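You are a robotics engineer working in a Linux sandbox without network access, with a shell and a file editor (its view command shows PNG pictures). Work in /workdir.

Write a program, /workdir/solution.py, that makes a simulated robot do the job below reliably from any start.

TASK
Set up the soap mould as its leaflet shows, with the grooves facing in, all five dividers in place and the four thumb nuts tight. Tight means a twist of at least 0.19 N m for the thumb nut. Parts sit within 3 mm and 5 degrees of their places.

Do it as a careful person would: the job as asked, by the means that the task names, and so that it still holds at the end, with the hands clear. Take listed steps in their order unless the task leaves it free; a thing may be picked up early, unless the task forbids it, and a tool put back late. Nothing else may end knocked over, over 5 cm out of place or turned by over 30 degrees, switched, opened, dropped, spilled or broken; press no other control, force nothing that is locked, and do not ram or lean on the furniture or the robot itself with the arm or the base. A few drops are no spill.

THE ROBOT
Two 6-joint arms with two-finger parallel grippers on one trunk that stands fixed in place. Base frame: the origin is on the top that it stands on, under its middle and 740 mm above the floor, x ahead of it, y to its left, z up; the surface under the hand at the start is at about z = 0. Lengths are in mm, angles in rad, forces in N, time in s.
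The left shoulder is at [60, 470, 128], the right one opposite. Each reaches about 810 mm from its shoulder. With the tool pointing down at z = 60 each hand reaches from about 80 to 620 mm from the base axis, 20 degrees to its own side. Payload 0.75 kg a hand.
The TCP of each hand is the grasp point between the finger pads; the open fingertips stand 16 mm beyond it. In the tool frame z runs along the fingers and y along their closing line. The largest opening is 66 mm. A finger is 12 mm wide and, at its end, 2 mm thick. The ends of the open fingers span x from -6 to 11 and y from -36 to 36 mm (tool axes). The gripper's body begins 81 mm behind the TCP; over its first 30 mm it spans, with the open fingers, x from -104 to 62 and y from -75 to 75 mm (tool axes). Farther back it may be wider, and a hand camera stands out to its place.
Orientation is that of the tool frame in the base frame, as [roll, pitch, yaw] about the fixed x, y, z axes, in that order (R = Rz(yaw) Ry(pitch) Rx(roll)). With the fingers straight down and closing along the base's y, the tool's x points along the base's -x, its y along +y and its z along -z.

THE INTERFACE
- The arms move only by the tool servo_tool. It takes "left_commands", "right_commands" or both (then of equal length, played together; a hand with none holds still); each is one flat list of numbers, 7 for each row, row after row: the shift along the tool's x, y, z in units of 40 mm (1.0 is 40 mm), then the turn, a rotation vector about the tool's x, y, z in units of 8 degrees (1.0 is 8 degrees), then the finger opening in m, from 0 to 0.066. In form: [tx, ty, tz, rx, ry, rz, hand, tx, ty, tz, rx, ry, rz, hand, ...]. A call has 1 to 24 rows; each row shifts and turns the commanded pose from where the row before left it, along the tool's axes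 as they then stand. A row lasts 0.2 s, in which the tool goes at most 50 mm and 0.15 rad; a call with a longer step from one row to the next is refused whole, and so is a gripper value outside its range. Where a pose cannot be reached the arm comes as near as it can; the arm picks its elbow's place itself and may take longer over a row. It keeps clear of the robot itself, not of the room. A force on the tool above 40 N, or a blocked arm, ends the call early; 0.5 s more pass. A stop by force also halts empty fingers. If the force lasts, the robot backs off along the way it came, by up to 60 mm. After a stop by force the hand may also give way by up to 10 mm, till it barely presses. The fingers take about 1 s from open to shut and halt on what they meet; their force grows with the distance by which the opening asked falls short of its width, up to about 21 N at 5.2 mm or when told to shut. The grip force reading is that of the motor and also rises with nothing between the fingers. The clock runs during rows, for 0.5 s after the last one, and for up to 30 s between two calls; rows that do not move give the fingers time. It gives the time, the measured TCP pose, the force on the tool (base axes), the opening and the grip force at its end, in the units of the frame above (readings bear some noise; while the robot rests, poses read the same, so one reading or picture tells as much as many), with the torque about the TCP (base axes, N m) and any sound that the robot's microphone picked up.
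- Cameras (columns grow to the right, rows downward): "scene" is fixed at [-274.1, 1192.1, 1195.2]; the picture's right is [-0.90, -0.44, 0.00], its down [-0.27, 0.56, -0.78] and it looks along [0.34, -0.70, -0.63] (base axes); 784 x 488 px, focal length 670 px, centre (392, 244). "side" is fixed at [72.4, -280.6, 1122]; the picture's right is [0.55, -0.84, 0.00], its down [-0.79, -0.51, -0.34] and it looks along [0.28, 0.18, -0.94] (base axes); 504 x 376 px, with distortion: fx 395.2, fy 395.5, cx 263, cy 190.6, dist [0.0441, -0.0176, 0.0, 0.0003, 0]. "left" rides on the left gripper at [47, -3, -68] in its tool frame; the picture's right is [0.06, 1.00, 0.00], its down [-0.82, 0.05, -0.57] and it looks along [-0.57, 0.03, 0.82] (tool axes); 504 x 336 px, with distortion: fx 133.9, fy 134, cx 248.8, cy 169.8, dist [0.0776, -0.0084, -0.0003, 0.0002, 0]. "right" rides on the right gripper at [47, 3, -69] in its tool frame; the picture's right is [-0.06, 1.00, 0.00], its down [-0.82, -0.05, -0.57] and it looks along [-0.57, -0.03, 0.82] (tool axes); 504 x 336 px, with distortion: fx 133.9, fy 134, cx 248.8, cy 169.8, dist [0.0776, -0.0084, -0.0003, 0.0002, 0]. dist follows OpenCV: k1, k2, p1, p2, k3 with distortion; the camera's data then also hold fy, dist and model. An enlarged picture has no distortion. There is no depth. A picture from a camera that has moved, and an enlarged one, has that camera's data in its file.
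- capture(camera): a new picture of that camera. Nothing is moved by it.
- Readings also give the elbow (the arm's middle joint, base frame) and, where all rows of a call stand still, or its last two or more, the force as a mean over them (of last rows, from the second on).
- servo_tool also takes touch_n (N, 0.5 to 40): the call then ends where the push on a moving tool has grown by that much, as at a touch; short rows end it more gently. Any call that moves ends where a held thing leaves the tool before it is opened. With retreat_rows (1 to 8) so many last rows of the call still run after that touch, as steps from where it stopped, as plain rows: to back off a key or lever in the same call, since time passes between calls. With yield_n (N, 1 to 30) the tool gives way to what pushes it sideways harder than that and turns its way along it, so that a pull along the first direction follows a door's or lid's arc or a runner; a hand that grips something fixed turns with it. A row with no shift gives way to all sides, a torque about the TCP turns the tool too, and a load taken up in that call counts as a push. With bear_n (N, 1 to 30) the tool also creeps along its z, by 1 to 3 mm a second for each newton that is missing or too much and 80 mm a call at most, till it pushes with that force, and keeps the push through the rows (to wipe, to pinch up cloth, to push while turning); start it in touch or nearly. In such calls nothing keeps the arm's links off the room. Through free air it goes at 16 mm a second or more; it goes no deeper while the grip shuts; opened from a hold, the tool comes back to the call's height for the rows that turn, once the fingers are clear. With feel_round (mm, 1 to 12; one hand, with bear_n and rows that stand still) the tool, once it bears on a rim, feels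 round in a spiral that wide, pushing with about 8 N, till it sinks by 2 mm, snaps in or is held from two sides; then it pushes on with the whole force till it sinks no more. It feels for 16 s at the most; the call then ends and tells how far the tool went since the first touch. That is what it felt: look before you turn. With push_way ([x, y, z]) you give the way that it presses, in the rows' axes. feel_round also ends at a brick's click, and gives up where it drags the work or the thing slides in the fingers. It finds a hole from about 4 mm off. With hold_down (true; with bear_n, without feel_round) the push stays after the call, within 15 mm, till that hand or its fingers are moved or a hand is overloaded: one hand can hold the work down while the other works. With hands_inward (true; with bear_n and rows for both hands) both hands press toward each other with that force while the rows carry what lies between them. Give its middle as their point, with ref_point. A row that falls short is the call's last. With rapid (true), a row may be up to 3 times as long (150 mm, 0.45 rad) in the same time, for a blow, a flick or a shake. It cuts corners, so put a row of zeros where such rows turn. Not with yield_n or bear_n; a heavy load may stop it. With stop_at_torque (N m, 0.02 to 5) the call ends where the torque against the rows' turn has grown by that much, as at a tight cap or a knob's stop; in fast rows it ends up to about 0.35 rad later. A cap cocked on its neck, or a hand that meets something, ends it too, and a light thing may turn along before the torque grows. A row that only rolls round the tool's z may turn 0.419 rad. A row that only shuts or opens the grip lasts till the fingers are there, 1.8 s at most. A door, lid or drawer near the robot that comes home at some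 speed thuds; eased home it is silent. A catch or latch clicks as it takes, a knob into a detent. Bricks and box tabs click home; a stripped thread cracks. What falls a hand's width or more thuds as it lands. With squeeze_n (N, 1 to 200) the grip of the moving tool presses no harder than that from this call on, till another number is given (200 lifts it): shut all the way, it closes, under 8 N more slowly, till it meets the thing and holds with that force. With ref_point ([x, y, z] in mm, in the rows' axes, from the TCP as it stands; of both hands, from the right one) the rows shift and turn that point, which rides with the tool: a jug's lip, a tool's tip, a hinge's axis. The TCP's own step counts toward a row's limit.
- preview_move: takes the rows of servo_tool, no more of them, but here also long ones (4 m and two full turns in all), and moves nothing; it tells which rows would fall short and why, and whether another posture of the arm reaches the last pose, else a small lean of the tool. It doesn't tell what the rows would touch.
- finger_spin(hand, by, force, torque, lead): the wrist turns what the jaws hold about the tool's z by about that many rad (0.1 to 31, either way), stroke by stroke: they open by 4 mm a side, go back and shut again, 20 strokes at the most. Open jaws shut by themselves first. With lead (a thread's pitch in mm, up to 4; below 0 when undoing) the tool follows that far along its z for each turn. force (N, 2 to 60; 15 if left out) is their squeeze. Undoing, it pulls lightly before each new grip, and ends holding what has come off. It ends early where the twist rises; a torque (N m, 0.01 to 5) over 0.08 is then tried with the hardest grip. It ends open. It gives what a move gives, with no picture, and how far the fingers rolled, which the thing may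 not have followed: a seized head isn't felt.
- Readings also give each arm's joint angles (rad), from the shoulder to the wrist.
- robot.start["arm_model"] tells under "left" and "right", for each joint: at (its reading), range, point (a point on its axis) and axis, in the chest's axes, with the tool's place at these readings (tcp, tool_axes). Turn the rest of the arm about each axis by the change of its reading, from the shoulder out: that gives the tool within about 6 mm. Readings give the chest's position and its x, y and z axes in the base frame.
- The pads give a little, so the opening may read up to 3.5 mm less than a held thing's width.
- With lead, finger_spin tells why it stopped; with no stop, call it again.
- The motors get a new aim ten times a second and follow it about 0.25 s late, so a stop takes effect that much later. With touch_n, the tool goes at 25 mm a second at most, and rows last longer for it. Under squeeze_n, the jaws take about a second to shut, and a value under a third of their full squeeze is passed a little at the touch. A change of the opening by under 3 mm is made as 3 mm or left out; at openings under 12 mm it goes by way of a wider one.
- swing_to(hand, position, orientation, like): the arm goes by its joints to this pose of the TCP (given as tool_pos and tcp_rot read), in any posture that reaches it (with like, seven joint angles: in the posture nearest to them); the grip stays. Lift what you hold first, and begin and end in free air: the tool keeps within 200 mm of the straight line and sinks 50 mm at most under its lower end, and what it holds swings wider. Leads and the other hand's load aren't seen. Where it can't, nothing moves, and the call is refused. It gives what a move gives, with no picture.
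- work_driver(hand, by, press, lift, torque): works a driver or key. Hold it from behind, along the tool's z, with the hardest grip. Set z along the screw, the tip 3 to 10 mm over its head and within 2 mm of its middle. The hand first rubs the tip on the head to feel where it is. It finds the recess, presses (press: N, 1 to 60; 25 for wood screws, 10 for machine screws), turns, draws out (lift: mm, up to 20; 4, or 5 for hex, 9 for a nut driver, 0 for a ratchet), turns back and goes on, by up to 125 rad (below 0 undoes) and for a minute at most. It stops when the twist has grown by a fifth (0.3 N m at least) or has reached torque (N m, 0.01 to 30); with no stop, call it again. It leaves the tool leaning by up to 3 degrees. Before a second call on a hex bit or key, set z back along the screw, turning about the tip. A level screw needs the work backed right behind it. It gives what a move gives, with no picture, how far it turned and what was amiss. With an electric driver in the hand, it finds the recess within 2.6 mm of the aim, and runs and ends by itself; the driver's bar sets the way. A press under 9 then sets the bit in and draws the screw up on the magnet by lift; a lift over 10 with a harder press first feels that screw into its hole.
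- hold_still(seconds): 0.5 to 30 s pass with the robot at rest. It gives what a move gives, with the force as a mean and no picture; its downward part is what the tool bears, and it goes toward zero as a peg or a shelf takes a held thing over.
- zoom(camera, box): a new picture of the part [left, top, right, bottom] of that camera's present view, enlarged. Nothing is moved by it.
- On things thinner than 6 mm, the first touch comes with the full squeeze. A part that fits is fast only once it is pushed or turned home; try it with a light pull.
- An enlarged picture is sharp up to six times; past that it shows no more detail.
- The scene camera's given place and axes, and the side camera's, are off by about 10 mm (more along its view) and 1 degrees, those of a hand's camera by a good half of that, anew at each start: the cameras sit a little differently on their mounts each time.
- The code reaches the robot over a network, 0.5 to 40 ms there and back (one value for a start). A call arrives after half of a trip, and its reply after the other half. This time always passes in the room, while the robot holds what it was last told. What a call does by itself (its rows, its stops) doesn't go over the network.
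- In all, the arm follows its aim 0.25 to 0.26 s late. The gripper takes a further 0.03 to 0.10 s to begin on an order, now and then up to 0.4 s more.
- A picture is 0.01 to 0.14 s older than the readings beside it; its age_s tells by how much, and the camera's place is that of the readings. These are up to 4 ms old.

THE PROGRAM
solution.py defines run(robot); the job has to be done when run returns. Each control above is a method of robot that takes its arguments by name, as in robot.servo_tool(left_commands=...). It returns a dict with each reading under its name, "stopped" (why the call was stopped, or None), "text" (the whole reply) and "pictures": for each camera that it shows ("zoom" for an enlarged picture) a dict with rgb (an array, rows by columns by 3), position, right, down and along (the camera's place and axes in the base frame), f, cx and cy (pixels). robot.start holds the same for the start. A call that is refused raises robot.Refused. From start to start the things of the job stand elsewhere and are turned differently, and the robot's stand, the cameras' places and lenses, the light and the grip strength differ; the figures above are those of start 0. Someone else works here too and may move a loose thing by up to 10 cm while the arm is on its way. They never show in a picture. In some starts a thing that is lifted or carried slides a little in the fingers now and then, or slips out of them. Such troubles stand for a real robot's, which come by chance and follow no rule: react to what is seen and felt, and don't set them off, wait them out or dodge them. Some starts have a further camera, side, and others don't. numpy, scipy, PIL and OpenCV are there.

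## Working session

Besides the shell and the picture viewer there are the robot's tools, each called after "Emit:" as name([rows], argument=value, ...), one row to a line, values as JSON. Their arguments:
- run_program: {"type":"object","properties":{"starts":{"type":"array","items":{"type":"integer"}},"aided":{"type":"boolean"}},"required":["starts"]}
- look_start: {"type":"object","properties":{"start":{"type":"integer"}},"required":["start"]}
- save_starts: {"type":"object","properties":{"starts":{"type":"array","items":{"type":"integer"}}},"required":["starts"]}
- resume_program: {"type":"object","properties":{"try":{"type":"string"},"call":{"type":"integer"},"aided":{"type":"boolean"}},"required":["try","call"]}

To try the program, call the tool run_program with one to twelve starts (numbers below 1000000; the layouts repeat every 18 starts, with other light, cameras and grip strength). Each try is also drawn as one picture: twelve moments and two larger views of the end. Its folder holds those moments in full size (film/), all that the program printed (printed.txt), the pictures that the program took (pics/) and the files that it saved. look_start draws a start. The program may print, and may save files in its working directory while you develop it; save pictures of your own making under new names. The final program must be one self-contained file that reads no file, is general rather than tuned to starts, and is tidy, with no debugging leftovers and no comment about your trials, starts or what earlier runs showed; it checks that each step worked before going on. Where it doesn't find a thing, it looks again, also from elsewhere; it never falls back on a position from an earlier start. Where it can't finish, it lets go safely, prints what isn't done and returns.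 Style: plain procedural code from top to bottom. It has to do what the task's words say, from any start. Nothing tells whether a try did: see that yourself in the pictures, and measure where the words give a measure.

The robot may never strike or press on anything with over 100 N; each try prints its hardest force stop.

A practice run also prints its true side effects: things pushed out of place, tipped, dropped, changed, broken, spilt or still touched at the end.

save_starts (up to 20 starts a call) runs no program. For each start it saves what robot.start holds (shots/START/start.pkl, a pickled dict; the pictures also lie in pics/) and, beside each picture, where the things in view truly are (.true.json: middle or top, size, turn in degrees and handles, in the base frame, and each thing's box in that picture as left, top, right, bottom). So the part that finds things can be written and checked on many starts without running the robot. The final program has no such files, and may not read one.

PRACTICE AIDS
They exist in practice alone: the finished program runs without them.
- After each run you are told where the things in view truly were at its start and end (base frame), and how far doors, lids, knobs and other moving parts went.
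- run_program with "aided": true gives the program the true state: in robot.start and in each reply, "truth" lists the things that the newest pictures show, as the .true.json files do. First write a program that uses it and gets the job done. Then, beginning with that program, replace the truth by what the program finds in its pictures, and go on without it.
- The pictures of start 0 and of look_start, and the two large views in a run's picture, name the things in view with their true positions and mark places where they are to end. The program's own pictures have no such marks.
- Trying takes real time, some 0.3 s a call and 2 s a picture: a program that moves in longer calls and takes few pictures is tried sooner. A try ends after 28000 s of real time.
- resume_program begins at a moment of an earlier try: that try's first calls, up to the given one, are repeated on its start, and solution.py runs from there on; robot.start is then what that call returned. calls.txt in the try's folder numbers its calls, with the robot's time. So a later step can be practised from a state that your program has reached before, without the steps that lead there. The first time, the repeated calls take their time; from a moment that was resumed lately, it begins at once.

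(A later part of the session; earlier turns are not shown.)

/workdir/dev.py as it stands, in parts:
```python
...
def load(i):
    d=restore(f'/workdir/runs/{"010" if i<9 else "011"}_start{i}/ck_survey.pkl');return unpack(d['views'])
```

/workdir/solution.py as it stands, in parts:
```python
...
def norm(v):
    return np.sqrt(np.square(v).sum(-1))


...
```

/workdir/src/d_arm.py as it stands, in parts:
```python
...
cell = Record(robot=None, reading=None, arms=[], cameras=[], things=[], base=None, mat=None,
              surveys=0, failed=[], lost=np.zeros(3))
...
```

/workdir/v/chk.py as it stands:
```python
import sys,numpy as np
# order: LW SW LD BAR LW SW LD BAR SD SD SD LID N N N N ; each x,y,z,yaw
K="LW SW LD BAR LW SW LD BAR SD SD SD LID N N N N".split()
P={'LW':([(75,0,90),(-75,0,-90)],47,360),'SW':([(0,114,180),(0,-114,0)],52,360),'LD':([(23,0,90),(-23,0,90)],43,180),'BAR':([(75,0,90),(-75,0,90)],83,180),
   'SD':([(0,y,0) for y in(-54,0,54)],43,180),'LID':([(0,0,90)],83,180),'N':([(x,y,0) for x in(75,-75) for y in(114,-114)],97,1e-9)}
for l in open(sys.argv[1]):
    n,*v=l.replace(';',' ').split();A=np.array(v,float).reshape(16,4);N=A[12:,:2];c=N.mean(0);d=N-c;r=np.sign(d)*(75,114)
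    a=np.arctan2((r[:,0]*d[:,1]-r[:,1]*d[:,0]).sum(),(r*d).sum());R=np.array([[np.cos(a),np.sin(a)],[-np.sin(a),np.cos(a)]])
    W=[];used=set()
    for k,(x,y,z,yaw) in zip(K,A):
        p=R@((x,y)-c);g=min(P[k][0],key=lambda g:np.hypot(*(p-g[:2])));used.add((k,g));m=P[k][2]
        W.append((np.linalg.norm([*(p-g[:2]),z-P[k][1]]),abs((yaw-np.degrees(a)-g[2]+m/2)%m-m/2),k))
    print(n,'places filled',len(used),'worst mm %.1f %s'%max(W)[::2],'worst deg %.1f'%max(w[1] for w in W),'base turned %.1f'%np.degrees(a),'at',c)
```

View /workdir/runs/045_start206/film.png

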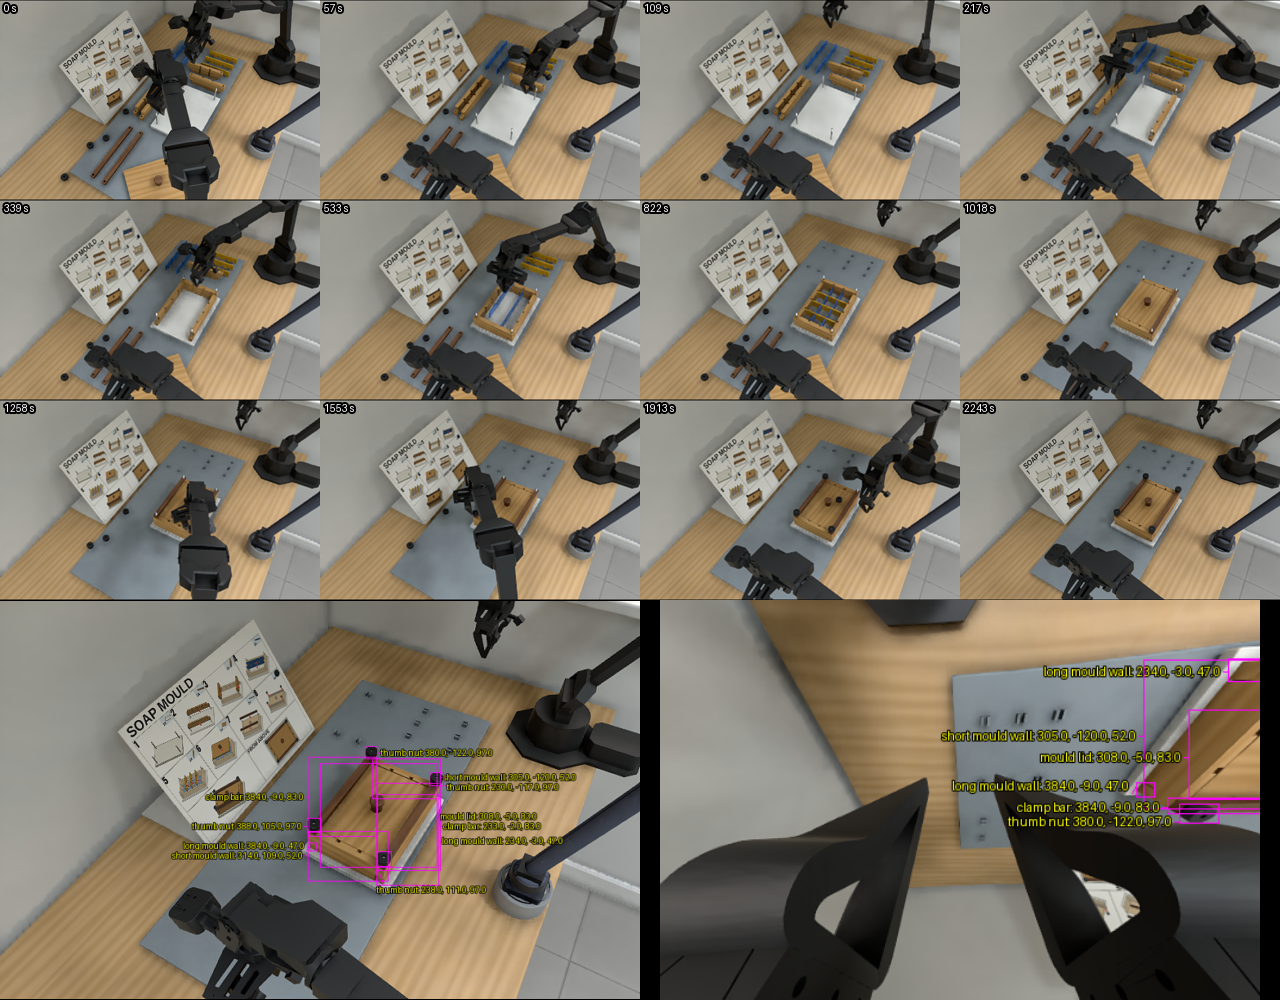

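Emit:
run_program(starts=[209,210,211,212,213,214,215,216,217], aided=false)

```text
start 209: the program ran to its end; ended at 2280 s after 1938 calls; force stops 1, the hardest at 40 N; side effects: none; picture: runs/046_start209/film.png
truly, at the start (base frame, mm): long mould wall middle [460.0, 45.0, 30.0], turned -90.0 degrees; short mould wall middle [303.0, -133.0, 35.0], turned -180.0 degrees; long divider middle [460.0, -255.0, 26.0], turned -90.0 degrees; clamp bar middle [425.0, 340.0, 16.0], turned -90.0 degrees; long mould wall middle [518.0, 45.0, 30.0], turned 90.0 degrees; short mould wall middle [351.0, -188.0, 35.0], turned 6.0 degrees; long divider middle [518.0, -255.0, 26.0], turned -90.0 degrees; clamp bar middle [475.0, 340.0, 16.0], turned -90.0 degrees; short divider middle [310.0, -245.0, 26.0], turned 0.0 degrees; short divider middle [310.0, -297.0, 26.0], turned 0.0 degrees; short divider middle [310.0, -349.0, 26.0], turned 0.0 degrees; mould lid middle [276.0, 371.0, 32.0], turned -18.0 degrees; thumb nut middle [576.0, 323.0, 10.0], turned 179.0 degrees; thumb nut middle [530.0, 370.0, 18.0], turned -90.0 degrees; thumb nut middle [551.0, 460.0, 18.0], turned -151.0 degrees; thumb nut middle [530.0, 250.0, 18.0], turned -90.0 degrees
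truly, at the end (base frame, mm): long mould wall middle [228.0, 53.0, 47.0], turned -94.0 degrees; short mould wall middle [295.0, -67.0, 52.0], turned -4.0 degrees; long divider middle [280.0, 50.0, 43.0], turned 86.0 degrees; clamp bar middle [379.0, 42.0, 83.0], turned -94.0 degrees; long mould wall middle [379.0, 43.0, 47.0], turned 86.0 degrees; short mould wall middle [311.0, 162.0, 52.0], turned 176.0 degrees; long divider middle [326.0, 46.0, 43.0], turned -94.0 degrees; clamp bar middle [229.0, 53.0, 83.0], turned 86.0 degrees; short divider middle [299.0, -6.0, 43.0], turned -4.0 degrees; short divider middle [307.0, 102.0, 43.0], turned -4.0 degrees; short divider middle [303.0, 48.0, 43.0], turned -4.0 degrees; mould lid middle [304.0, 47.0, 83.0], turned 86.0 degrees; thumb nut middle [370.0, -72.0, 97.0], turned 49.0 degrees; thumb nut middle [237.0, 166.0, 97.0], turned 0.0 degrees; thumb nut middle [387.0, 156.0, 97.0], turned -35.0 degrees; thumb nut middle [221.0, -61.0, 97.0], turned -43.0 degrees
The mould is set up.
Twists of the nuts, N m: 0.27 0.24 0.24 0.25

start 210: the program ran to its end; ended at 2103 s after 1768 calls; force stops 0; side effects: none; picture: runs/046_start210/film.png
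truly, at the start (base frame, mm): long mould wall middle [460.0, -5.0, 30.0], turned -90.0 degrees; short mould wall middle [275.0, -184.0, 35.0], turned -1.0 degrees; long divider middle [460.0, -305.0, 26.0], turned -90.0 degrees; clamp bar middle [437.0, 316.0, 16.0], turned 93.0 degrees; long mould wall middle [522.0, 18.0, 30.0], turned -103.0 degrees; short mould wall middle [303.0, -233.0, 35.0], turned 0.0 degrees; long divider middle [518.0, -305.0, 26.0], turned -90.0 degrees; clamp bar middle [475.0, 290.0, 16.0], turned -90.0 degrees; short divider middle [310.0, -295.0, 26.0], turned 0.0 degrees; short divider middle [310.0, -347.0, 26.0], turned 0.0 degrees; short divider middle [310.0, -399.0, 26.0], turned 0.0 degrees; mould lid middle [272.0, 307.0, 32.0], turned 101.0 degrees; thumb nut middle [523.0, 431.0, 18.0], turned 8.0 degrees; thumb nut middle [530.0, 320.0, 18.0], turned -90.0 degrees; thumb nut middle [580.0, 281.0, 8.0], turned 98.0 degrees; thumb nut middle [530.0, 200.0, 18.0], turned -90.0 degrees
truly, at the end (base frame, mm): long mould wall middle [233.0, -3.0, 47.0], turned -92.0 degrees; short mould wall middle [312.0, 108.0, 52.0], turned 178.0 degrees; long divider middle [286.0, -5.0, 43.0], turned -92.0 degrees; clamp bar middle [384.0, -8.0, 83.0], turned 88.0 degrees; long mould wall middle [384.0, -8.0, 47.0], turned 88.0 degrees; short mould wall middle [304.0, -121.0, 52.0], turned -2.0 degrees; clamp bar middle [233.0, -3.0, 83.0], turned 88.0 degrees; short divider middle [311.0, 49.0, 43.0], turned -2.0 degrees; short divider middle [308.0, -6.0, 43.0], turned -2.0 degrees; short divider middle [306.0, -60.0, 43.0], turned -2.0 degrees; mould lid middle [308.0, -5.0, 83.0], turned 88.0 degrees; thumb nut middle [387.0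, 105.0, 97.0], turned 86.0 degrees; thumb nut middle [237.0, 110.0, 97.0], turned 35.0 degrees; thumb nut middle [230.0, -118.0, 97.0], turned 94.0 degrees; thumb nut middle [380.0, -123.0, 97.0], turned -72.0 degrees; towel holder middle [265.0, 785.0, 33.0], turned -180.0 degrees
The mould is set up.
Twists of the nuts, N m: 0.34 0.32 0.30 0.36

start 211: the program ran to its end; ended at 2220 s after 1867 calls; force stops 0; side effects: none; picture: runs/046_start211/film.png
truly, at the start (base frame, mm): long mould wall middle [465.0, -51.0, 30.0], turned 95.0 degrees; short mould wall middle [303.0, -183.0, 35.0], turned -180.0 degrees; long divider middle [460.0, -305.0, 26.0], turned -90.0 degrees; clamp bar middle [425.0, 290.0, 16.0], turned -90.0 degrees; long mould wall middle [518.0, -5.0, 30.0], turned 90.0 degrees; short mould wall middle [338.0, -249.0, 35.0], turned 7.0 degrees; long divider middle [518.0, -305.0, 26.0], turned -90.0 degrees; clamp bar middle [475.0, 290.0, 16.0], turned -90.0 degrees; short divider middle [310.0, -295.0, 26.0], turned 0.0 degrees; short divider middle [310.0, -347.0, 26.0], turned 0.0 degrees; short divider middle [310.0, -399.0, 26.0], turned 0.0 degrees; mould lid middle [269.0, 366.0, 32.0], turned 67.0 degrees; thumb nut middle [484.0, 444.0, 12.0], turned -6.0 degrees; thumb nut middle [440.0, 451.0, 11.0], turned -157.0 degrees; thumb nut middle [580.0, 353.0, 8.0], turned 146.0 degrees; thumb nut middle [530.0, 200.0, 18.0], turned -90.0 degrees
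truly, at the end (base frame, mm): long mould wall middle [385.0, -4.0, 47.0], turned 90.0 degrees; short mould wall middle [309.0, 111.0, 52.0], turned 180.0 degrees; long divider middle [286.0, -3.0, 43.0], turned -90.0 degrees; clamp bar middle [384.0, -4.0, 83.0], turned -91.0 degrees; long mould wall middle [233.0, -3.0, 47.0], turned -90.0 degrees; short mould wall middle [309.0, -119.0, 52.0], turned 0.0 degrees; long divider middle [332.0, -3.0, 43.0], turned -90.0 degrees; clamp bar middle [235.0, -3.0, 83.0], turned 90.0 degrees; short divider middle [309.0, -58.0, 43.0], turned 0.0 degrees; short divider middle [309.0, -4.0, 43.0], turned 0.0 degrees; short divider middle [309.0, 51.0, 43.0], turned 180.0 degrees; mould lid middle [311.0, -2.0, 83.0], turned 90.0 degrees; thumb nut middle [233.0, -117.0, 97.0], turned -26.0 degrees; thumb nut middle [383.0, -118.0, 97.0], turned 20.0 degrees; thumb nut middle [385.0, 110.0, 97.0], turned 66.0 degrees; thumb nut middle [235.0, 111.0, 97.0], turned 78.0 degrees
The mould is set up.
Twists of the nuts, N m: 0.24 0.30 0.26 0.27

start 212: the program ran to its end; ended at 2229 s after 1859 calls; force stops 0; side effects: none; picture: runs/046_start212/film.png
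truly, at the start (base frame, mm): long mould wall middle [460.0, -5.0, 30.0], turned -90.0 degrees; short mould wall middle [303.0, -183.0, 35.0], turned -180.0 degrees; long divider middle [460.0, -305.0, 26.0], turned -90.0 degrees; clamp bar middle [382.0, 288.0, 16.0], turned -100.0 degrees; long mould wall middle [518.0, -5.0, 30.0], turned 90.0 degrees; short mould wall middle [303.0, -233.0, 35.0], turned 0.0 degrees; long divider middle [518.0, -305.0, 26.0], turned -90.0 degrees; clamp bar middle [475.0, 290.0, 16.0], turned -90.0 degrees; short divider middle [310.0, -295.0, 26.0], turned 0.0 degrees; short divider middle [310.0, -347.0, 26.0], turned 0.0 degrees; short divider middle [310.0, -399.0, 26.0], turned 0.0 degrees; mould lid middle [207.0, 300.0, 32.0], turned -159.0 degrees; thumb nut middle [581.0, 399.0, 13.0], turned -86.0 degrees; thumb nut middle [519.0, 379.0, 18.0], turned -117.0 degrees; thumb nut middle [530.0, 260.0, 18.0], turned -90.0 degrees; thumb nut middle [519.0, 173.0, 18.0], turned -144.0 degrees
truly, at the end (base frame, mm): long mould wall middle [224.0, -5.0, 47.0], turned -90.0 degrees; short mould wall middle [300.0, -120.0, 52.0], turned 0.0 degrees; long divider middle [277.0, -5.0, 43.0], turned -90.0 degrees; clamp bar middle [225.0, -6.0, 83.0], turned 90.0 degrees; long mould wall middle [375.0, -5.0, 47.0], turned 90.0 degrees; short mould wall middle [300.0, 109.0, 52.0], turned -180.0 degrees; long divider middle [323.0, -5.0, 43.0], turned -90.0 degrees; clamp bar middle [374.0, -5.0, 83.0], turned 90.0 degrees; short divider middle [300.0, -59.0, 43.0], turned -180.0 degrees; short divider middle [300.0, -5.0, 43.0], turned 0.0 degrees; short divider middle [300.0, 49.0, 43.0], turned 0.0 degrees; mould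 lid middle [300.0, -6.0, 83.0], turned -90.0 degrees; thumb nut middle [225.0, -120.0, 97.0], turned -28.0 degrees; thumb nut middle [375.0, 108.0, 97.0], turned -94.0 degrees; thumb nut middle [375.0, -120.0, 97.0], turned 47.0 degrees; thumb nut middle [225.0, 108.0, 97.0], turned 6.0 degrees
The mould is set up.
Twists of the nuts, N m: 0.31 0.37 0.38 0.29

start 213: the program ran to its end; ended at 2269 s after 1841 calls; force stops 0; side effects: none; picture: runs/046_start213/film.png
truly, at the start (base frame, mm): long mould wall middle [460.0, -5.0, 30.0], turned -90.0 degrees; short mould wall middle [315.0, -168.0, 35.0], turned 6.0 degrees; long divider middle [460.0, -305.0, 26.0], turned -90.0 degrees; clamp bar middle [425.0, 290.0, 16.0], turned -90.0 degrees; long mould wall middle [491.0, -221.0, 30.0], turned -89.0 degrees; short mould wall middle [339.0, -441.0, 35.0], turned 1.0 degrees; long divider middle [518.0, -305.0, 26.0], turned -90.0 degrees; clamp bar middle [475.0, 446.0, 15.0], turned -94.0 degrees; short divider middle [310.0, -295.0, 26.0], turned 0.0 degrees; short divider middle [310.0, -347.0, 26.0], turned 0.0 degrees; short divider middle [310.0, -399.0, 26.0], turned 0.0 degrees; mould lid middle [252.0, 302.0, 32.0], turned -11.0 degrees; thumb nut middle [530.0, 380.0, 18.0], turned -90.0 degrees; thumb nut middle [377.0, 162.0, 18.0], turned 147.0 degrees; thumb nut middle [588.0, 259.0, 8.0], turned -180.0 degrees; thumb nut middle [530.0, 200.0, 18.0], turned -90.0 degrees
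truly, at the end (base frame, mm): long mould wall middle [386.0, -2.0, 47.0], turned 90.0 degrees; short mould wall middle [310.0, -117.0, 52.0], turned 0.0 degrees; long divider middle [334.0, -2.0, 43.0], turned -90.0 degrees; clamp bar middle [236.0, -1.0, 83.0], turned 90.0 degrees; long mould wall middle [236.0, -2.0, 47.0], turned -90.0 degrees; short mould wall middle [312.0, 113.0, 52.0], turned 180.0 degrees; long divider middle [288.0, -2.0, 43.0], turned -90.0 degrees; clamp bar middle [387.0, -3.0, 83.0], turned 90.0 degrees; short divider middle [311.0, -2.0, 43.0], turned 180.0 degrees; short divider middle [310.0, -56.0, 43.0], turned 180.0 degrees; short divider middle [311.0, 52.0, 43.0], turned 180.0 degrees; mould lid middle [310.0, -2.0, 83.0], turned -90.0 degrees; thumb nut middle [387.0, 112.0, 97.0], turned 93.0 degrees; thumb nut middle [237.0, 112.0, 97.0], turned 17.0 degrees; thumb nut middle [236.0, -116.0, 97.0], turned -27.0 degrees; thumb nut middle [386.0, -116.0, 97.0], turned 126.0 degrees
The mould is set up.
Twists of the nuts, N m: 0.30 0.26 0.23 0.30

start 214: the program ran to its end; ended at 2280 s after 1910 calls; force stops 0; side effects: none; picture: runs/046_start214/film.png
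truly, at the start (base frame, mm): long mould wall middle [469.0, -145.0, 30.0], turned 96.0 degrees; short mould wall middle [303.0, -283.0, 35.0], turned -180.0 degrees; long divider middle [460.0, -405.0, 26.0], turned -90.0 degrees; clamp bar middle [425.0, 190.0, 16.0], turned -90.0 degrees; long mould wall middle [518.0, -105.0, 30.0], turned 90.0 degrees; short mould wall middle [238.0, -346.0, 35.0], turned 164.0 degrees; long divider middle [518.0, -405.0, 26.0], turned -90.0 degrees; clamp bar middle [569.0, 349.0, 6.0], turned -39.0 degrees; short divider middle [310.0, -395.0, 26.0], turned 0.0 degrees; short divider middle [310.0, -447.0, 26.0], turned 0.0 degrees; short divider middle [310.0, -499.0, 26.0], turned 0.0 degrees; mould lid middle [230.0, 238.0, 32.0], turned 161.0 degrees; thumb nut middle [575.0, 144.0, 10.0], turned 72.0 degrees; thumb nut middle [576.0, 227.0, 10.0], turned -105.0 degrees; thumb nut middle [470.0, 186.0, 18.0], turned -8.0 degrees; thumb nut middle [524.0, 59.0, 18.0], turned 162.0 degrees
truly, at the end (base frame, mm): long mould wall middle [383.0, -107.0, 47.0], turned 89.0 degrees; short mould wall middle [305.0, -220.0, 52.0], turned -1.0 degrees; long divider middle [331.0, -105.0, 43.0], turned -91.0 degrees; clamp bar middle [233.0, -104.0, 83.0], turned -91.0 degrees; long mould wall middle [232.0, -103.0, 47.0], turned -91.0 degrees; short mould wall middle [310.0, 10.0, 52.0], turned 179.0 degrees; long divider middle [285.0, -104.0, 43.0], turned -91.0 degrees; clamp bar middle [383.0, -107.0, 83.0], turned -91.0 degrees; short divider middle [307.0, -159.0, 43.0], turned 179.0 degrees; short divider middle [309.0, -51.0, 43.0], turned -2.0 degrees; short divider middle [308.0, -105.0, 43.0], turned -1.0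 degrees; mould lid middle [309.0, -105.0, 83.0], turned -91.0 degrees; thumb nut middle [385.0, 7.0, 97.0], turned 79.0 degrees; thumb nut middle [380.0, -221.0, 97.0], turned 43.0 degrees; thumb nut middle [235.0, 10.0, 97.0], turned -31.0 degrees; thumb nut middle [231.0, -218.0, 97.0], turned -122.0 degrees
A long wall slipped out of the fingers.
Looking for a long wall again.
A lid slipped out of the fingers.
Looking for a lid again.
The mould is set up.
Twists of the nuts, N m: 0.34 0.30 0.31 0.28

start 215: the program ran to its end; ended at 2128 s after 1768 calls; force stops 0; side effects: none; picture: runs/046_start215/film.png
truly, at the start (base frame, mm): long mould wall middle [460.0, -105.0, 30.0], turned -90.0 degrees; short mould wall middle [303.0, -283.0, 35.0], turned -180.0 degrees; long divider middle [460.0, -405.0, 26.0], turned -90.0 degrees; clamp bar middle [425.0, 190.0, 16.0], turned -90.0 degrees; long mould wall middle [518.0, -105.0, 30.0], turned 90.0 degrees; short mould wall middle [413.0, -581.0, 8.0], turned 9.0 degrees; long divider middle [518.0, -405.0, 26.0], turned -90.0 degrees; clamp bar middle [475.0, 190.0, 16.0], turned -90.0 degrees; short divider middle [310.0, -395.0, 26.0], turned 0.0 degrees; short divider middle [310.0, -447.0, 26.0], turned 0.0 degrees; short divider middle [310.0, -499.0, 26.0], turned 0.0 degrees; mould lid middle [212.0, 224.0, 32.0], turned 1.0 degrees; thumb nut middle [530.0, 280.0, 18.0], turned -90.0 degrees; thumb nut middle [389.0, 84.0, 18.0], turned 83.0 degrees; thumb nut middle [551.0, 325.0, 18.0], turned 85.0 degrees; thumb nut middle [522.0, 46.0, 18.0], turned 10.0 degrees
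truly, at the end (base frame, mm): long mould wall middle [232.0, -103.0, 47.0], turned -91.0 degrees; short mould wall middle [305.0, -220.0, 52.0], turned -1.0 degrees; long divider middle [283.0, -104.0, 43.0], turned -91.0 degrees; clamp bar middle [383.0, -107.0, 83.0], turned -91.0 degrees; long mould wall middle [383.0, -105.0, 47.0], turned 89.0 degrees; short mould wall middle [308.0, 10.0, 52.0], turned 179.0 degrees; long divider middle [329.0, -105.0, 43.0], turned -91.0 degrees; clamp bar middle [232.0, -105.0, 83.0], turned -91.0 degrees; short divider middle [306.0, -159.0, 43.0], turned 179.0 degrees; short divider middle [307.0, -105.0, 43.0], turned -1.0 degrees; short divider middle [307.0, -50.0, 43.0], turned -1.0 degrees; mould lid middle [307.0, -107.0, 83.0], turned 89.0 degrees; thumb nut middle [384.0, 8.0, 97.0], turned -72.0 degrees; thumb nut middle [381.0, -220.0, 97.0], turned -37.0 degrees; thumb nut middle [234.0, 10.0, 97.0], turned 148.0 degrees; thumb nut middle [231.0, -218.0, 97.0], turned 89.0 degrees
Looking for a nut again.
The mould is set up.
Twists of the nuts, N m: 0.37 0.31 0.30 0.32

start 216: the program ran to its end; ended at 2000 s after 1673 calls; force stops 0; side effects: none; picture: runs/046_start216/film.png
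truly, at the start (base frame, mm): long mould wall middle [460.0, -105.0, 30.0], turned -90.0 degrees; short mould wall middle [226.0, -274.0, 35.0], turned -174.0 degrees; long divider middle [460.0, -405.0, 26.0], turned -90.0 degrees; clamp bar middle [441.0, 156.0, 16.0], turned -87.0 degrees; long mould wall middle [518.0, -105.0, 30.0], turned 90.0 degrees; short mould wall middle [236.0, -576.0, 8.0], turned -175.0 degrees; long divider middle [518.0, -405.0, 26.0], turned -90.0 degrees; clamp bar middle [379.0, 307.0, 16.0], turned 89.0 degrees; short divider middle [310.0, -395.0, 26.0], turned 0.0 degrees; short divider middle [310.0, -447.0, 26.0], turned 0.0 degrees; short divider middle [310.0, -499.0, 26.0], turned 0.0 degrees; mould lid middle [260.0, 225.0, 32.0], turned 88.0 degrees; thumb nut middle [519.0, 295.0, 18.0], turned 31.0 degrees; thumb nut middle [308.0, 71.0, 18.0], turned -155.0 degrees; thumb nut middle [233.0, 78.0, 18.0], turned -133.0 degrees; thumb nut middle [518.0, 54.0, 18.0], turned 85.0 degrees
truly, at the end (base frame, mm): long mould wall middle [379.0, -101.0, 47.0], turned 90.0 degrees; short mould wall middle [304.0, -217.0, 52.0], turned 0.0 degrees; long divider middle [327.0, -101.0, 43.0], turned -90.0 degrees; clamp bar middle [229.0, -103.0, 83.0], turned -90.0 degrees; long mould wall middle [228.0, -102.0, 47.0], turned -90.0 degrees; short mould wall middle [303.0, 13.0, 52.0], turned -180.0 degrees; long divider middle [281.0, -102.0, 43.0], turned -90.0 degrees; clamp bar middle [379.0, -101.0, 83.0], turned 90.0 degrees; short divider middle [304.0, -156.0, 43.0], turned -180.0 degrees; short divider middle [304.0, -102.0, 43.0], turned -180.0 degrees; short divider middle [303.0, -47.0, 43.0], turned 0.0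 degrees; mould lid middle [303.0, -101.0, 83.0], turned 91.0 degrees; thumb nut middle [378.0, 13.0, 97.0], turned -16.0 degrees; thumb nut middle [228.0, 11.0, 97.0], turned -14.0 degrees; thumb nut middle [379.0, -215.0, 97.0], turned 15.0 degrees; thumb nut middle [229.0, -217.0, 97.0], turned -140.0 degrees
The mould is set up.
Twists of the nuts, N m: 0.30 0.38 0.33 0.40

start 217: the program ran to its end; ended at 2096 s after 1733 calls; force stops 0; side effects: none; picture: runs/046_start217/film.png
truly, at the start (base frame, mm): long mould wall middle [460.0, -5.0, 30.0], turned -90.0 degrees; short mould wall middle [303.0, -183.0, 35.0], turned -180.0 degrees; long divider middle [460.0, -305.0, 26.0], turned -90.0 degrees; clamp bar middle [425.0, 290.0, 16.0], turned -90.0 degrees; long mould wall middle [518.0, -5.0, 30.0], turned 90.0 degrees; short mould wall middle [303.0, -233.0, 35.0], turned 0.0 degrees; long divider middle [518.0, -305.0, 26.0], turned -90.0 degrees; clamp bar middle [475.0, 290.0, 16.0], turned -90.0 degrees; short divider middle [310.0, -295.0, 26.0], turned 0.0 degrees; short divider middle [310.0, -347.0, 26.0], turned 0.0 degrees; short divider middle [310.0, -399.0, 26.0], turned 0.0 degrees; mould lid middle [218.0, 261.0, 32.0], turned 81.0 degrees; thumb nut middle [379.0, 396.0, 18.0], turned -141.0 degrees; thumb nut middle [575.0, 368.0, 11.0], turned -16.0 degrees; thumb nut middle [520.0, 323.0, 18.0], turned 71.0 degrees; thumb nut middle [518.0, 188.0, 18.0], turned -109.0 degrees
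truly, at the end (base frame, mm): long mould wall middle [229.0, -5.0, 47.0], turned -93.0 degrees; short mould wall middle [298.0, -124.0, 52.0], turned -3.0 degrees; long divider middle [282.0, -8.0, 43.0], turned -93.0 degrees; clamp bar middle [380.0, -13.0, 83.0], turned 87.0 degrees; long mould wall middle [380.0, -13.0, 47.0], turned 87.0 degrees; short mould wall middle [311.0, 105.0, 52.0], turned 177.0 degrees; clamp bar middle [229.0, -5.0, 83.0], turned 87.0 degrees; short divider middle [302.0, -63.0, 43.0], turned -3.0 degrees; short divider middle [309.0, 45.0, 43.0], turned -3.0 degrees; short divider middle [305.0, -9.0, 43.0], turned -3.0 degrees; mould lid middle [306.0, -8.0, 83.0], turned -93.0 degrees; thumb nut middle [373.0, -127.0, 97.0], turned -117.0 degrees; thumb nut middle [224.0, -119.0, 97.0], turned 28.0 degrees; thumb nut middle [385.0, 101.0, 97.0], turned 86.0 degrees; thumb nut middle [236.0, 108.0, 97.0], turned -174.0 degrees; towel holder middle [265.0, 785.0, 33.0], turned -180.0 degrees
The mould is set up.
Twists of the nuts, N m: 0.29 0.33 0.39 0.32
```

```bash
cd /workdir && cmp solution.py old/final_045.py && echo "solution.py is the tested file" && cat > v/e046.txt <<'E'
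209 228 53 47 -94;295 -67 52 -4;280 50 43 86;379 42 83 -94;379 43 47 86;311 162 52 176;326 46 43 -94;229 53 83 86;299 -6 43 -4;307 102 43 -4;303 48 43 -4;304 47 83 86;370 -72 97 0;237 166 97 0;387 156 97 0;221 -61 97 0
210 233 -3 47 -92;312 108 52 178;286 -5 43 -92;384 -8 83 88;384 -8 47 88;304 -121 52 -2;286 -5 43 -92;233 -3 83 88;311 49 43 -2;308 -6 43 -2;306 -60 43 -2;308 -5 83 88;387 105 97 0;237 110 97 0;230 -118 97 0;380 -123 97 0
211 385 -4 47 90;309 111 52 180;286 -3 43 -90;384 -4 83 -91;233 -3 47 -90;309 -119 52 0;332 -3 43 -90;235 -3 83 90;309 -58 43 0;309 -4 43 0;309 51 43 180;311 -2 83 90;233 -117 97 0;383 -118 97 0;385 110 97 0;235 111 97 0
212 224 -5 47 -90;300 -120 52 0;277 -5 43 -90;225 -6 83 90;375 -5 47 90;300 109 52 -180;323 -5 43 -90;374 -5 83 90;300 -59 43 -180;300 -5 43 0;300 49 43 0;300 -6 83 -90;225 -120 97 0;375 108 97 0;375 -120 97 0;225 108 97 0
213 386 -2 47 90;310 -117 52 0;334 -2 43 -90;236 -1 83 90;236 -2 47 -90;312 113 52 180;288 -2 43 -90;387 -3 83 90;311 -2 43 180;310 -56 43 180;311 52 43 180;310 -2 83 -90;387 112 97 0;237 112 97 0;236 -116 97 0;386 -116 97 0
214 383 -107 47 89;305 -220 52 -1;331 -105 43 -91;233 -104 83 -91;232 -103 47 -91;310 10 52 179;285 -104 43 -91;383 -107 83 -91;307 -159 43 179;309 -51 43 -2;308 -105 43 -1;309 -105 83 -91;385 7 97 0;380 -221 97 0;235 10 97 0;231 -218 97 0
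215 232 -103 47 -91;305 -220 52 -1;283 -104 43 -91;383 -107 83 -91;383 -105 47 89;308 10 52 179;329 -105 43 -91;232 -105 83 -91;306 -159 43 179;307 -105 43 -1;307 -50 43 -1;307 -107 83 89;384 8 97 0;381 -220 97 0;234 10 97 0;231 -218 97 0
216 379 -101 47 90;304 -217 52 0;327 -101 43 -90;229 -103 83 -90;228 -102 47 -90;303 13 52 -180;281 -102 43 -90;379 -101 83 90;304 -156 43 -180;304 -102 43 -180;303 -47 43 0;303 -101 83 91;378 13 97 0;228 11 97 0;379 -215 97 0;229 -217 97 0
217 229 -5 47 -93;298 -124 52 -3;282 -8 43 -93;380 -13 83 87;380 -13 47 87;311 105 52 177;282 -8 43 -93;229 -5 83 87;302 -63 43 -3;309 45 43 -3;305 -9 43 -3;306 -8 83 -93;373 -127 97 0;224 -119 97 0;385 101 97 0;236 108 97 0
E
echo "(210, 217: the one listed long divider is entered twice, so 15 places is the most they can show)"; python v/chk.py v/e046.txt; ls runs/046_start210/film runs/046_start217/film; ls runs/046_start210/pics | wc -l; ls runs/046_start210/pics | head -5; head -c 600 runs/046_start209/calls.txt; grep -n -i "force" runs/046_start209/calls.txt | cut -c1-300 | head
```

```text
solution.py is the tested file
(210, 217: the one listed long divider is entered twice, so 15 places is the most they can show)
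209 places filled 16 worst mm 1.4 SW worst deg 0.1 base turned -4.1 at [303.75  47.25]
210 places filled 15 worst mm 1.7 SD worst deg 0.2 base turned -1.8 at [308.5  -6.5]
211 places filled 16 worst mm 2.5 LID worst deg 0.5 base turned -0.5 at [309.   -3.5]
212 places filled 16 worst mm 1.4 LW worst deg 0.0 base turned 0.0 at [300.  -6.]
213 places filled 16 worst mm 1.5 SW worst deg 0.2 base turned -0.2 at [311.5  -2. ]
214 places filled 16 worst mm 1.5 SW worst deg 0.9 base turned -1.1 at [ 307.75 -105.5 ]
215 places filled 16 worst mm 2.1 LID worst deg 0.2 base turned -0.8 at [ 307.5 -105. ]
216 places filled 16 worst mm 1.1 LID worst deg 0.6 base turned 0.4 at [ 303.5 -102. ]
217 places filled 15 worst mm 2.0 LID worst deg 0.0 base turned -3.0 at [304.5   -9.25]
runs/046_start210/film:
00_0s.png
01_57s.png
02_108s.png
03_192s.png
04_307s.png
05_482s.png
06_745s.png
07_976s.png
08_1210s.png
09_1414s.png
10_1739s.png
11_2103s.png

runs/046_start217/film:
00_0s.png
01_57s.png
02_109s.png
03_194s.png
04_310s.png
05_482s.png
06_738s.png
07_968s.png
08_1190s.png
09_1396s.png
10_1715s.png
11_2096s.png
1902
000_left.json
000_left.png
000_right.json
000_right.png
000_scene.json
1 0.1 s zoom
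2 0.1 s zoom
3 3.0 s zoom
4 3.0 s zoom
5 3.0 s zoom
6 3.1 s zoom
7 6.2 s servo_tool
8 10.6 s servo_tool
9 10.6 s zoom
10 10.7 s zoom
11 10.7 s zoom
12 10.7 s zoom
13 15.3 s servo_tool
14 15.3 s zoom
15 16.9 s servo_tool
16 16.9 s zoom
17 18.9 s servo_tool
18 18.9 s zoom
19 19.0 s zoom
20 23.8 s servo_tool
21 23.8 s zoom
22 29.3 s servo_tool
23 31.6 s servo_tool
24 31.6 s zoom
25 35.2 s servo_tool
26 35.2 s zoom
27 38.4 s servo_tool
28 38.4 s zoom
29 42.8 s servo_tool
30 47.4 s servo_tool
31 47.4 s zoom
32 49.2 s servo_tool
33 49.2 s zoom
34 51.0 s servo_tool
35 51.0 s zoom
36 51.0
```

```bash
cd /workdir && cat runs/046_start209/printed.txt; awk '{ $1=$2=$3=""; print }' runs/046_start209/calls.txt | sort | uniq -c | sort -rn | head; ls runs/046_start210/pics | sed -n '700,712p'; cat runs/046_start210/pics/$(ls runs/046_start210/pics | grep json | sed -n 350p) | head -c 700; python - <<'E'
import cv2,numpy as np
ims=[]
for s,fs in ((210,['06_745s','07_976s']),(217,['06_738s','07_968s'])):
    row=[]
    for f in fs:
        im=cv2.imread(f'runs/046_start{s}/film/{f}.png');h,w=im.shape[:2]
        row.append(cv2.resize(im[int(h*.3):int(h*.8),int(w*.42):int(w*.78)],(640,552),interpolation=cv2.INTER_CUBIC))
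    ims.append(np.hstack(row))
cv2.imwrite('/tmp/a.png',np.vstack(ims))
E
```

```text
The mould is set up.
Twists of the nuts, N m: 0.27 0.24 0.24 0.25
    999    servo_tool
    939    zoom
1587_zoom.png
1588_zoom.json
1588_zoom.png
1590_zoom.json
1590_zoom.png
1591_zoom.json
1591_zoom.png
1592_zoom.json
1592_zoom.png
1593_zoom.json
1593_zoom.png
1594_zoom.json
1594_zoom.png
{"position": [591.5, 730.3, 722.5], "right": [-0.9224, 0.3862, 0.0], "down": [0.2683, 0.6409, -0.7192], "along": [-0.2777, -0.6634, -0.6948], "f": 2800.9, "cx": 401.6, "cy": 743.1, "age_s": 0.12}
```

View /tmp/a.png

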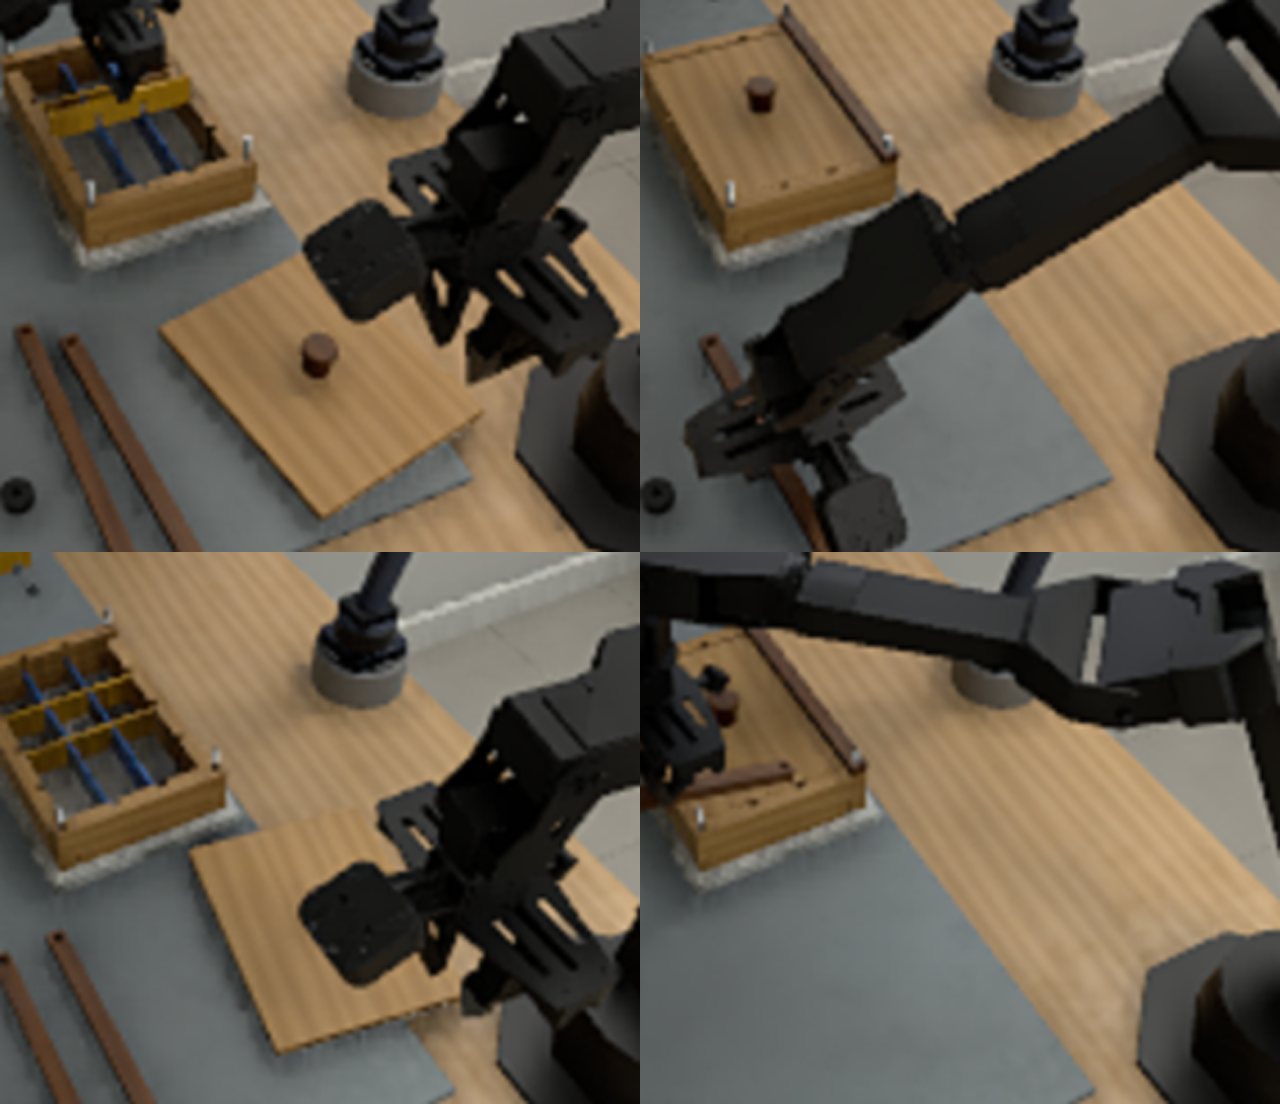

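```bash
cd /workdir && cat > main_stops.py <<'E'


_run = run


class Watch:
    def __init__(s, robot):
        s.r, s.start, s.Refused, s.n = robot, robot.start, robot.Refused, 0

    def __getattr__(s, name):
        f = getattr(s.r, name)

        def g(**k):
            import traceback
            r = f(**k)
            s.n += 1
            big = max(np.linalg.norm(r.get(h + "_wrist_force", [0])) for h in ("left", "right"))
            if (r.get("stopped") and "torque grew" not in r["stopped"]) or big > 28:
                print("STOP", s.n, r.get("clock"), r.get("stopped"), [x.name for x in traceback.extract_stack()][-7:-1],
                      [(a.name, a.frame.T[:3, 3].round().tolist(), a.load and a.load.kind, r[a.name + "_wrist_force"]) for a in cell.arms])
            return r
        return g


def run(robot):
    _run(Watch(robot))
E
cat old/final_045.py main_stops.py > solution.py && python -c "import solution" && sed -n '/^def drive/,/^def /p;/^def roll/,/^def /p' src/d_arm.py
```

```text
def drive(arm, path, **options):
    """Take the tool along true poses, leading each joint by its friction."""
    commands, last = [], arm.q
    for q in np.clip(joints_for(arm, np.array(path)), JOINT_LOW - 0.06, JOINT_HIGH + 0.06):
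        moving = abs(q - last) > 0.0008
        arm.way, last = np.where(moving, np.sign(q - last), arm.way), np.where(moving, q, last)
        commands.append(forward(q + arm.way * PLAY - SAG))
    return send(arm, commands + commands[-1:], **options)


def in_reach(arm, T):
def roll(arm, by, step, **options):
    """Turn the hand about its own axis, by so much in each row."""
    angles = np.linspace(0, by, int(abs(by) / step) + 2)[1:]
    return send(arm, [arm.sent @ pose(R=turn(angle * Z)) for angle in [*angles, by]], **options)


def set_opening(arm, opening):
```

Emit:
run_program(starts=[209], aided=true)

```text
start 209: the program ran to its end; ended at 2163 s after 1841 calls; force stops 0; side effects: none; picture: runs/047_start209/film.png
truly, at the start (base frame, mm): long mould wall middle [460.0, 45.0, 30.0], turned -90.0 degrees; short mould wall middle [303.0, -133.0, 35.0], turned -180.0 degrees; long divider middle [460.0, -255.0, 26.0], turned -90.0 degrees; clamp bar middle [425.0, 340.0, 16.0], turned -90.0 degrees; long mould wall middle [518.0, 45.0, 30.0], turned 90.0 degrees; short mould wall middle [351.0, -188.0, 35.0], turned 6.0 degrees; long divider middle [518.0, -255.0, 26.0], turned -90.0 degrees; clamp bar middle [475.0, 340.0, 16.0], turned -90.0 degrees; short divider middle [310.0, -245.0, 26.0], turned 0.0 degrees; short divider middle [310.0, -297.0, 26.0], turned 0.0 degrees; short divider middle [310.0, -349.0, 26.0], turned 0.0 degrees; mould lid middle [276.0, 371.0, 32.0], turned -18.0 degrees; thumb nut middle [576.0, 323.0, 10.0], turned 179.0 degrees; thumb nut middle [530.0, 370.0, 18.0], turned -90.0 degrees; thumb nut middle [551.0, 460.0, 18.0], turned -151.0 degrees; thumb nut middle [530.0, 250.0,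 18.0], turned -90.0 degrees
truly, at the end (base frame, mm): long mould wall middle [228.0, 49.0, 47.0], turned -93.0 degrees; short mould wall middle [307.0, 162.0, 52.0], turned 177.0 degrees; long divider middle [280.0, 48.0, 43.0], turned 88.0 degrees; clamp bar middle [378.0, 43.0, 83.0], turned -93.0 degrees; long mould wall middle [379.0, 43.0, 47.0], turned 87.0 degrees; short mould wall middle [297.0, -68.0, 52.0], turned -3.0 degrees; long divider middle [326.0, 46.0, 43.0], turned 88.0 degrees; clamp bar middle [228.0, 51.0, 83.0], turned 87.0 degrees; short divider middle [301.0, -7.0, 43.0], turned -2.0 degrees; short divider middle [305.0, 101.0, 43.0], turned -2.0 degrees; short divider middle [303.0, 47.0, 43.0], turned -2.0 degrees; mould lid middle [303.0, 46.0, 83.0], turned 87.0 degrees; thumb nut middle [373.0, -70.0, 97.0], turned 137.0 degrees; thumb nut middle [233.0, 164.0, 97.0], turned -166.0 degrees; thumb nut middle [383.0, 157.0, 97.0], turned -96.0 degrees; thumb nut middle [223.0, -64.0, 97.0], turned -87.0 degrees
The mould is set up.
Twists of the nuts, N m: 0.28 0.21 0.25 0.22
```

```bash
cd /workdir && cp old/final_045.py solution.py
```

```text
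(no output)
```

```bash
cd /workdir && cmp solution.py old/final_045.py && cmp solution.py runs/046_start217/solution.py && cmp solution.py runs/045_start200/solution.py && echo "identical to the file of the 18 unaided tries"; python -c "import solution; print(callable(solution.run))"; grep -nE "^(import|from) " solution.py; echo "--- leftovers:"; grep -nE "#D|DEV|pickle|open\(|imwrite|imread|truth|/workdir|traceback" solution.py; echo "--- prints:"; grep -n "print(" solution.py; echo "--- words about trials:"; grep -niE "trial|earlier run|start [0-9]|layout" solution.py; sed -n 1,16p solution.py; cat runs/047_start209/printed.txt
```

```text
identical to the file of the 18 unaided tries
True
7:from itertools import product
8:from types import SimpleNamespace as Record
10:import cv2
11:import numpy as np
12:from scipy.spatial.transform import Rotation
--- leftovers:
--- prints:
1573:    print(f"Looking for a {part.kind} again.")
1634:        print(f"A {part.kind} slipped out of the fingers.")
2079:    print("Not done: " + "; ".join(undone) if undone else "The mould is set up.")
2080:    print("Twists of the nuts, N m:", *(f"{nut.twist:.2f}" for nut in placed_parts("nut")))
2088:            print("The mould's base was not found.")
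2090:        print("A move was refused:", refusal)
2094:        print("The hands could not be taken clear:", refusal)
--- words about trials:
"""Sets up the soap mould: walls, dividers, lid, clamp bars and thumb nuts, in the leaflet's order.

The parts are found by fitting their shapes to the pictures, and the same fits calibrate cameras
and arms. All poses are 4 x 4 matrices in mm and rad; the origin is on the table under the
middle of the base plate as it is first found, with y along its long side.
"""
from itertools import product
from types import SimpleNamespace as Record

import cv2
import numpy as np
from scipy.spatial.transform import Rotation

# ---------------------------------------------------------------- poses

X, Y, Z = np.eye(3)
The mould is set up.
Twists of the nuts, N m: 0.28 0.21 0.25 0.22
```

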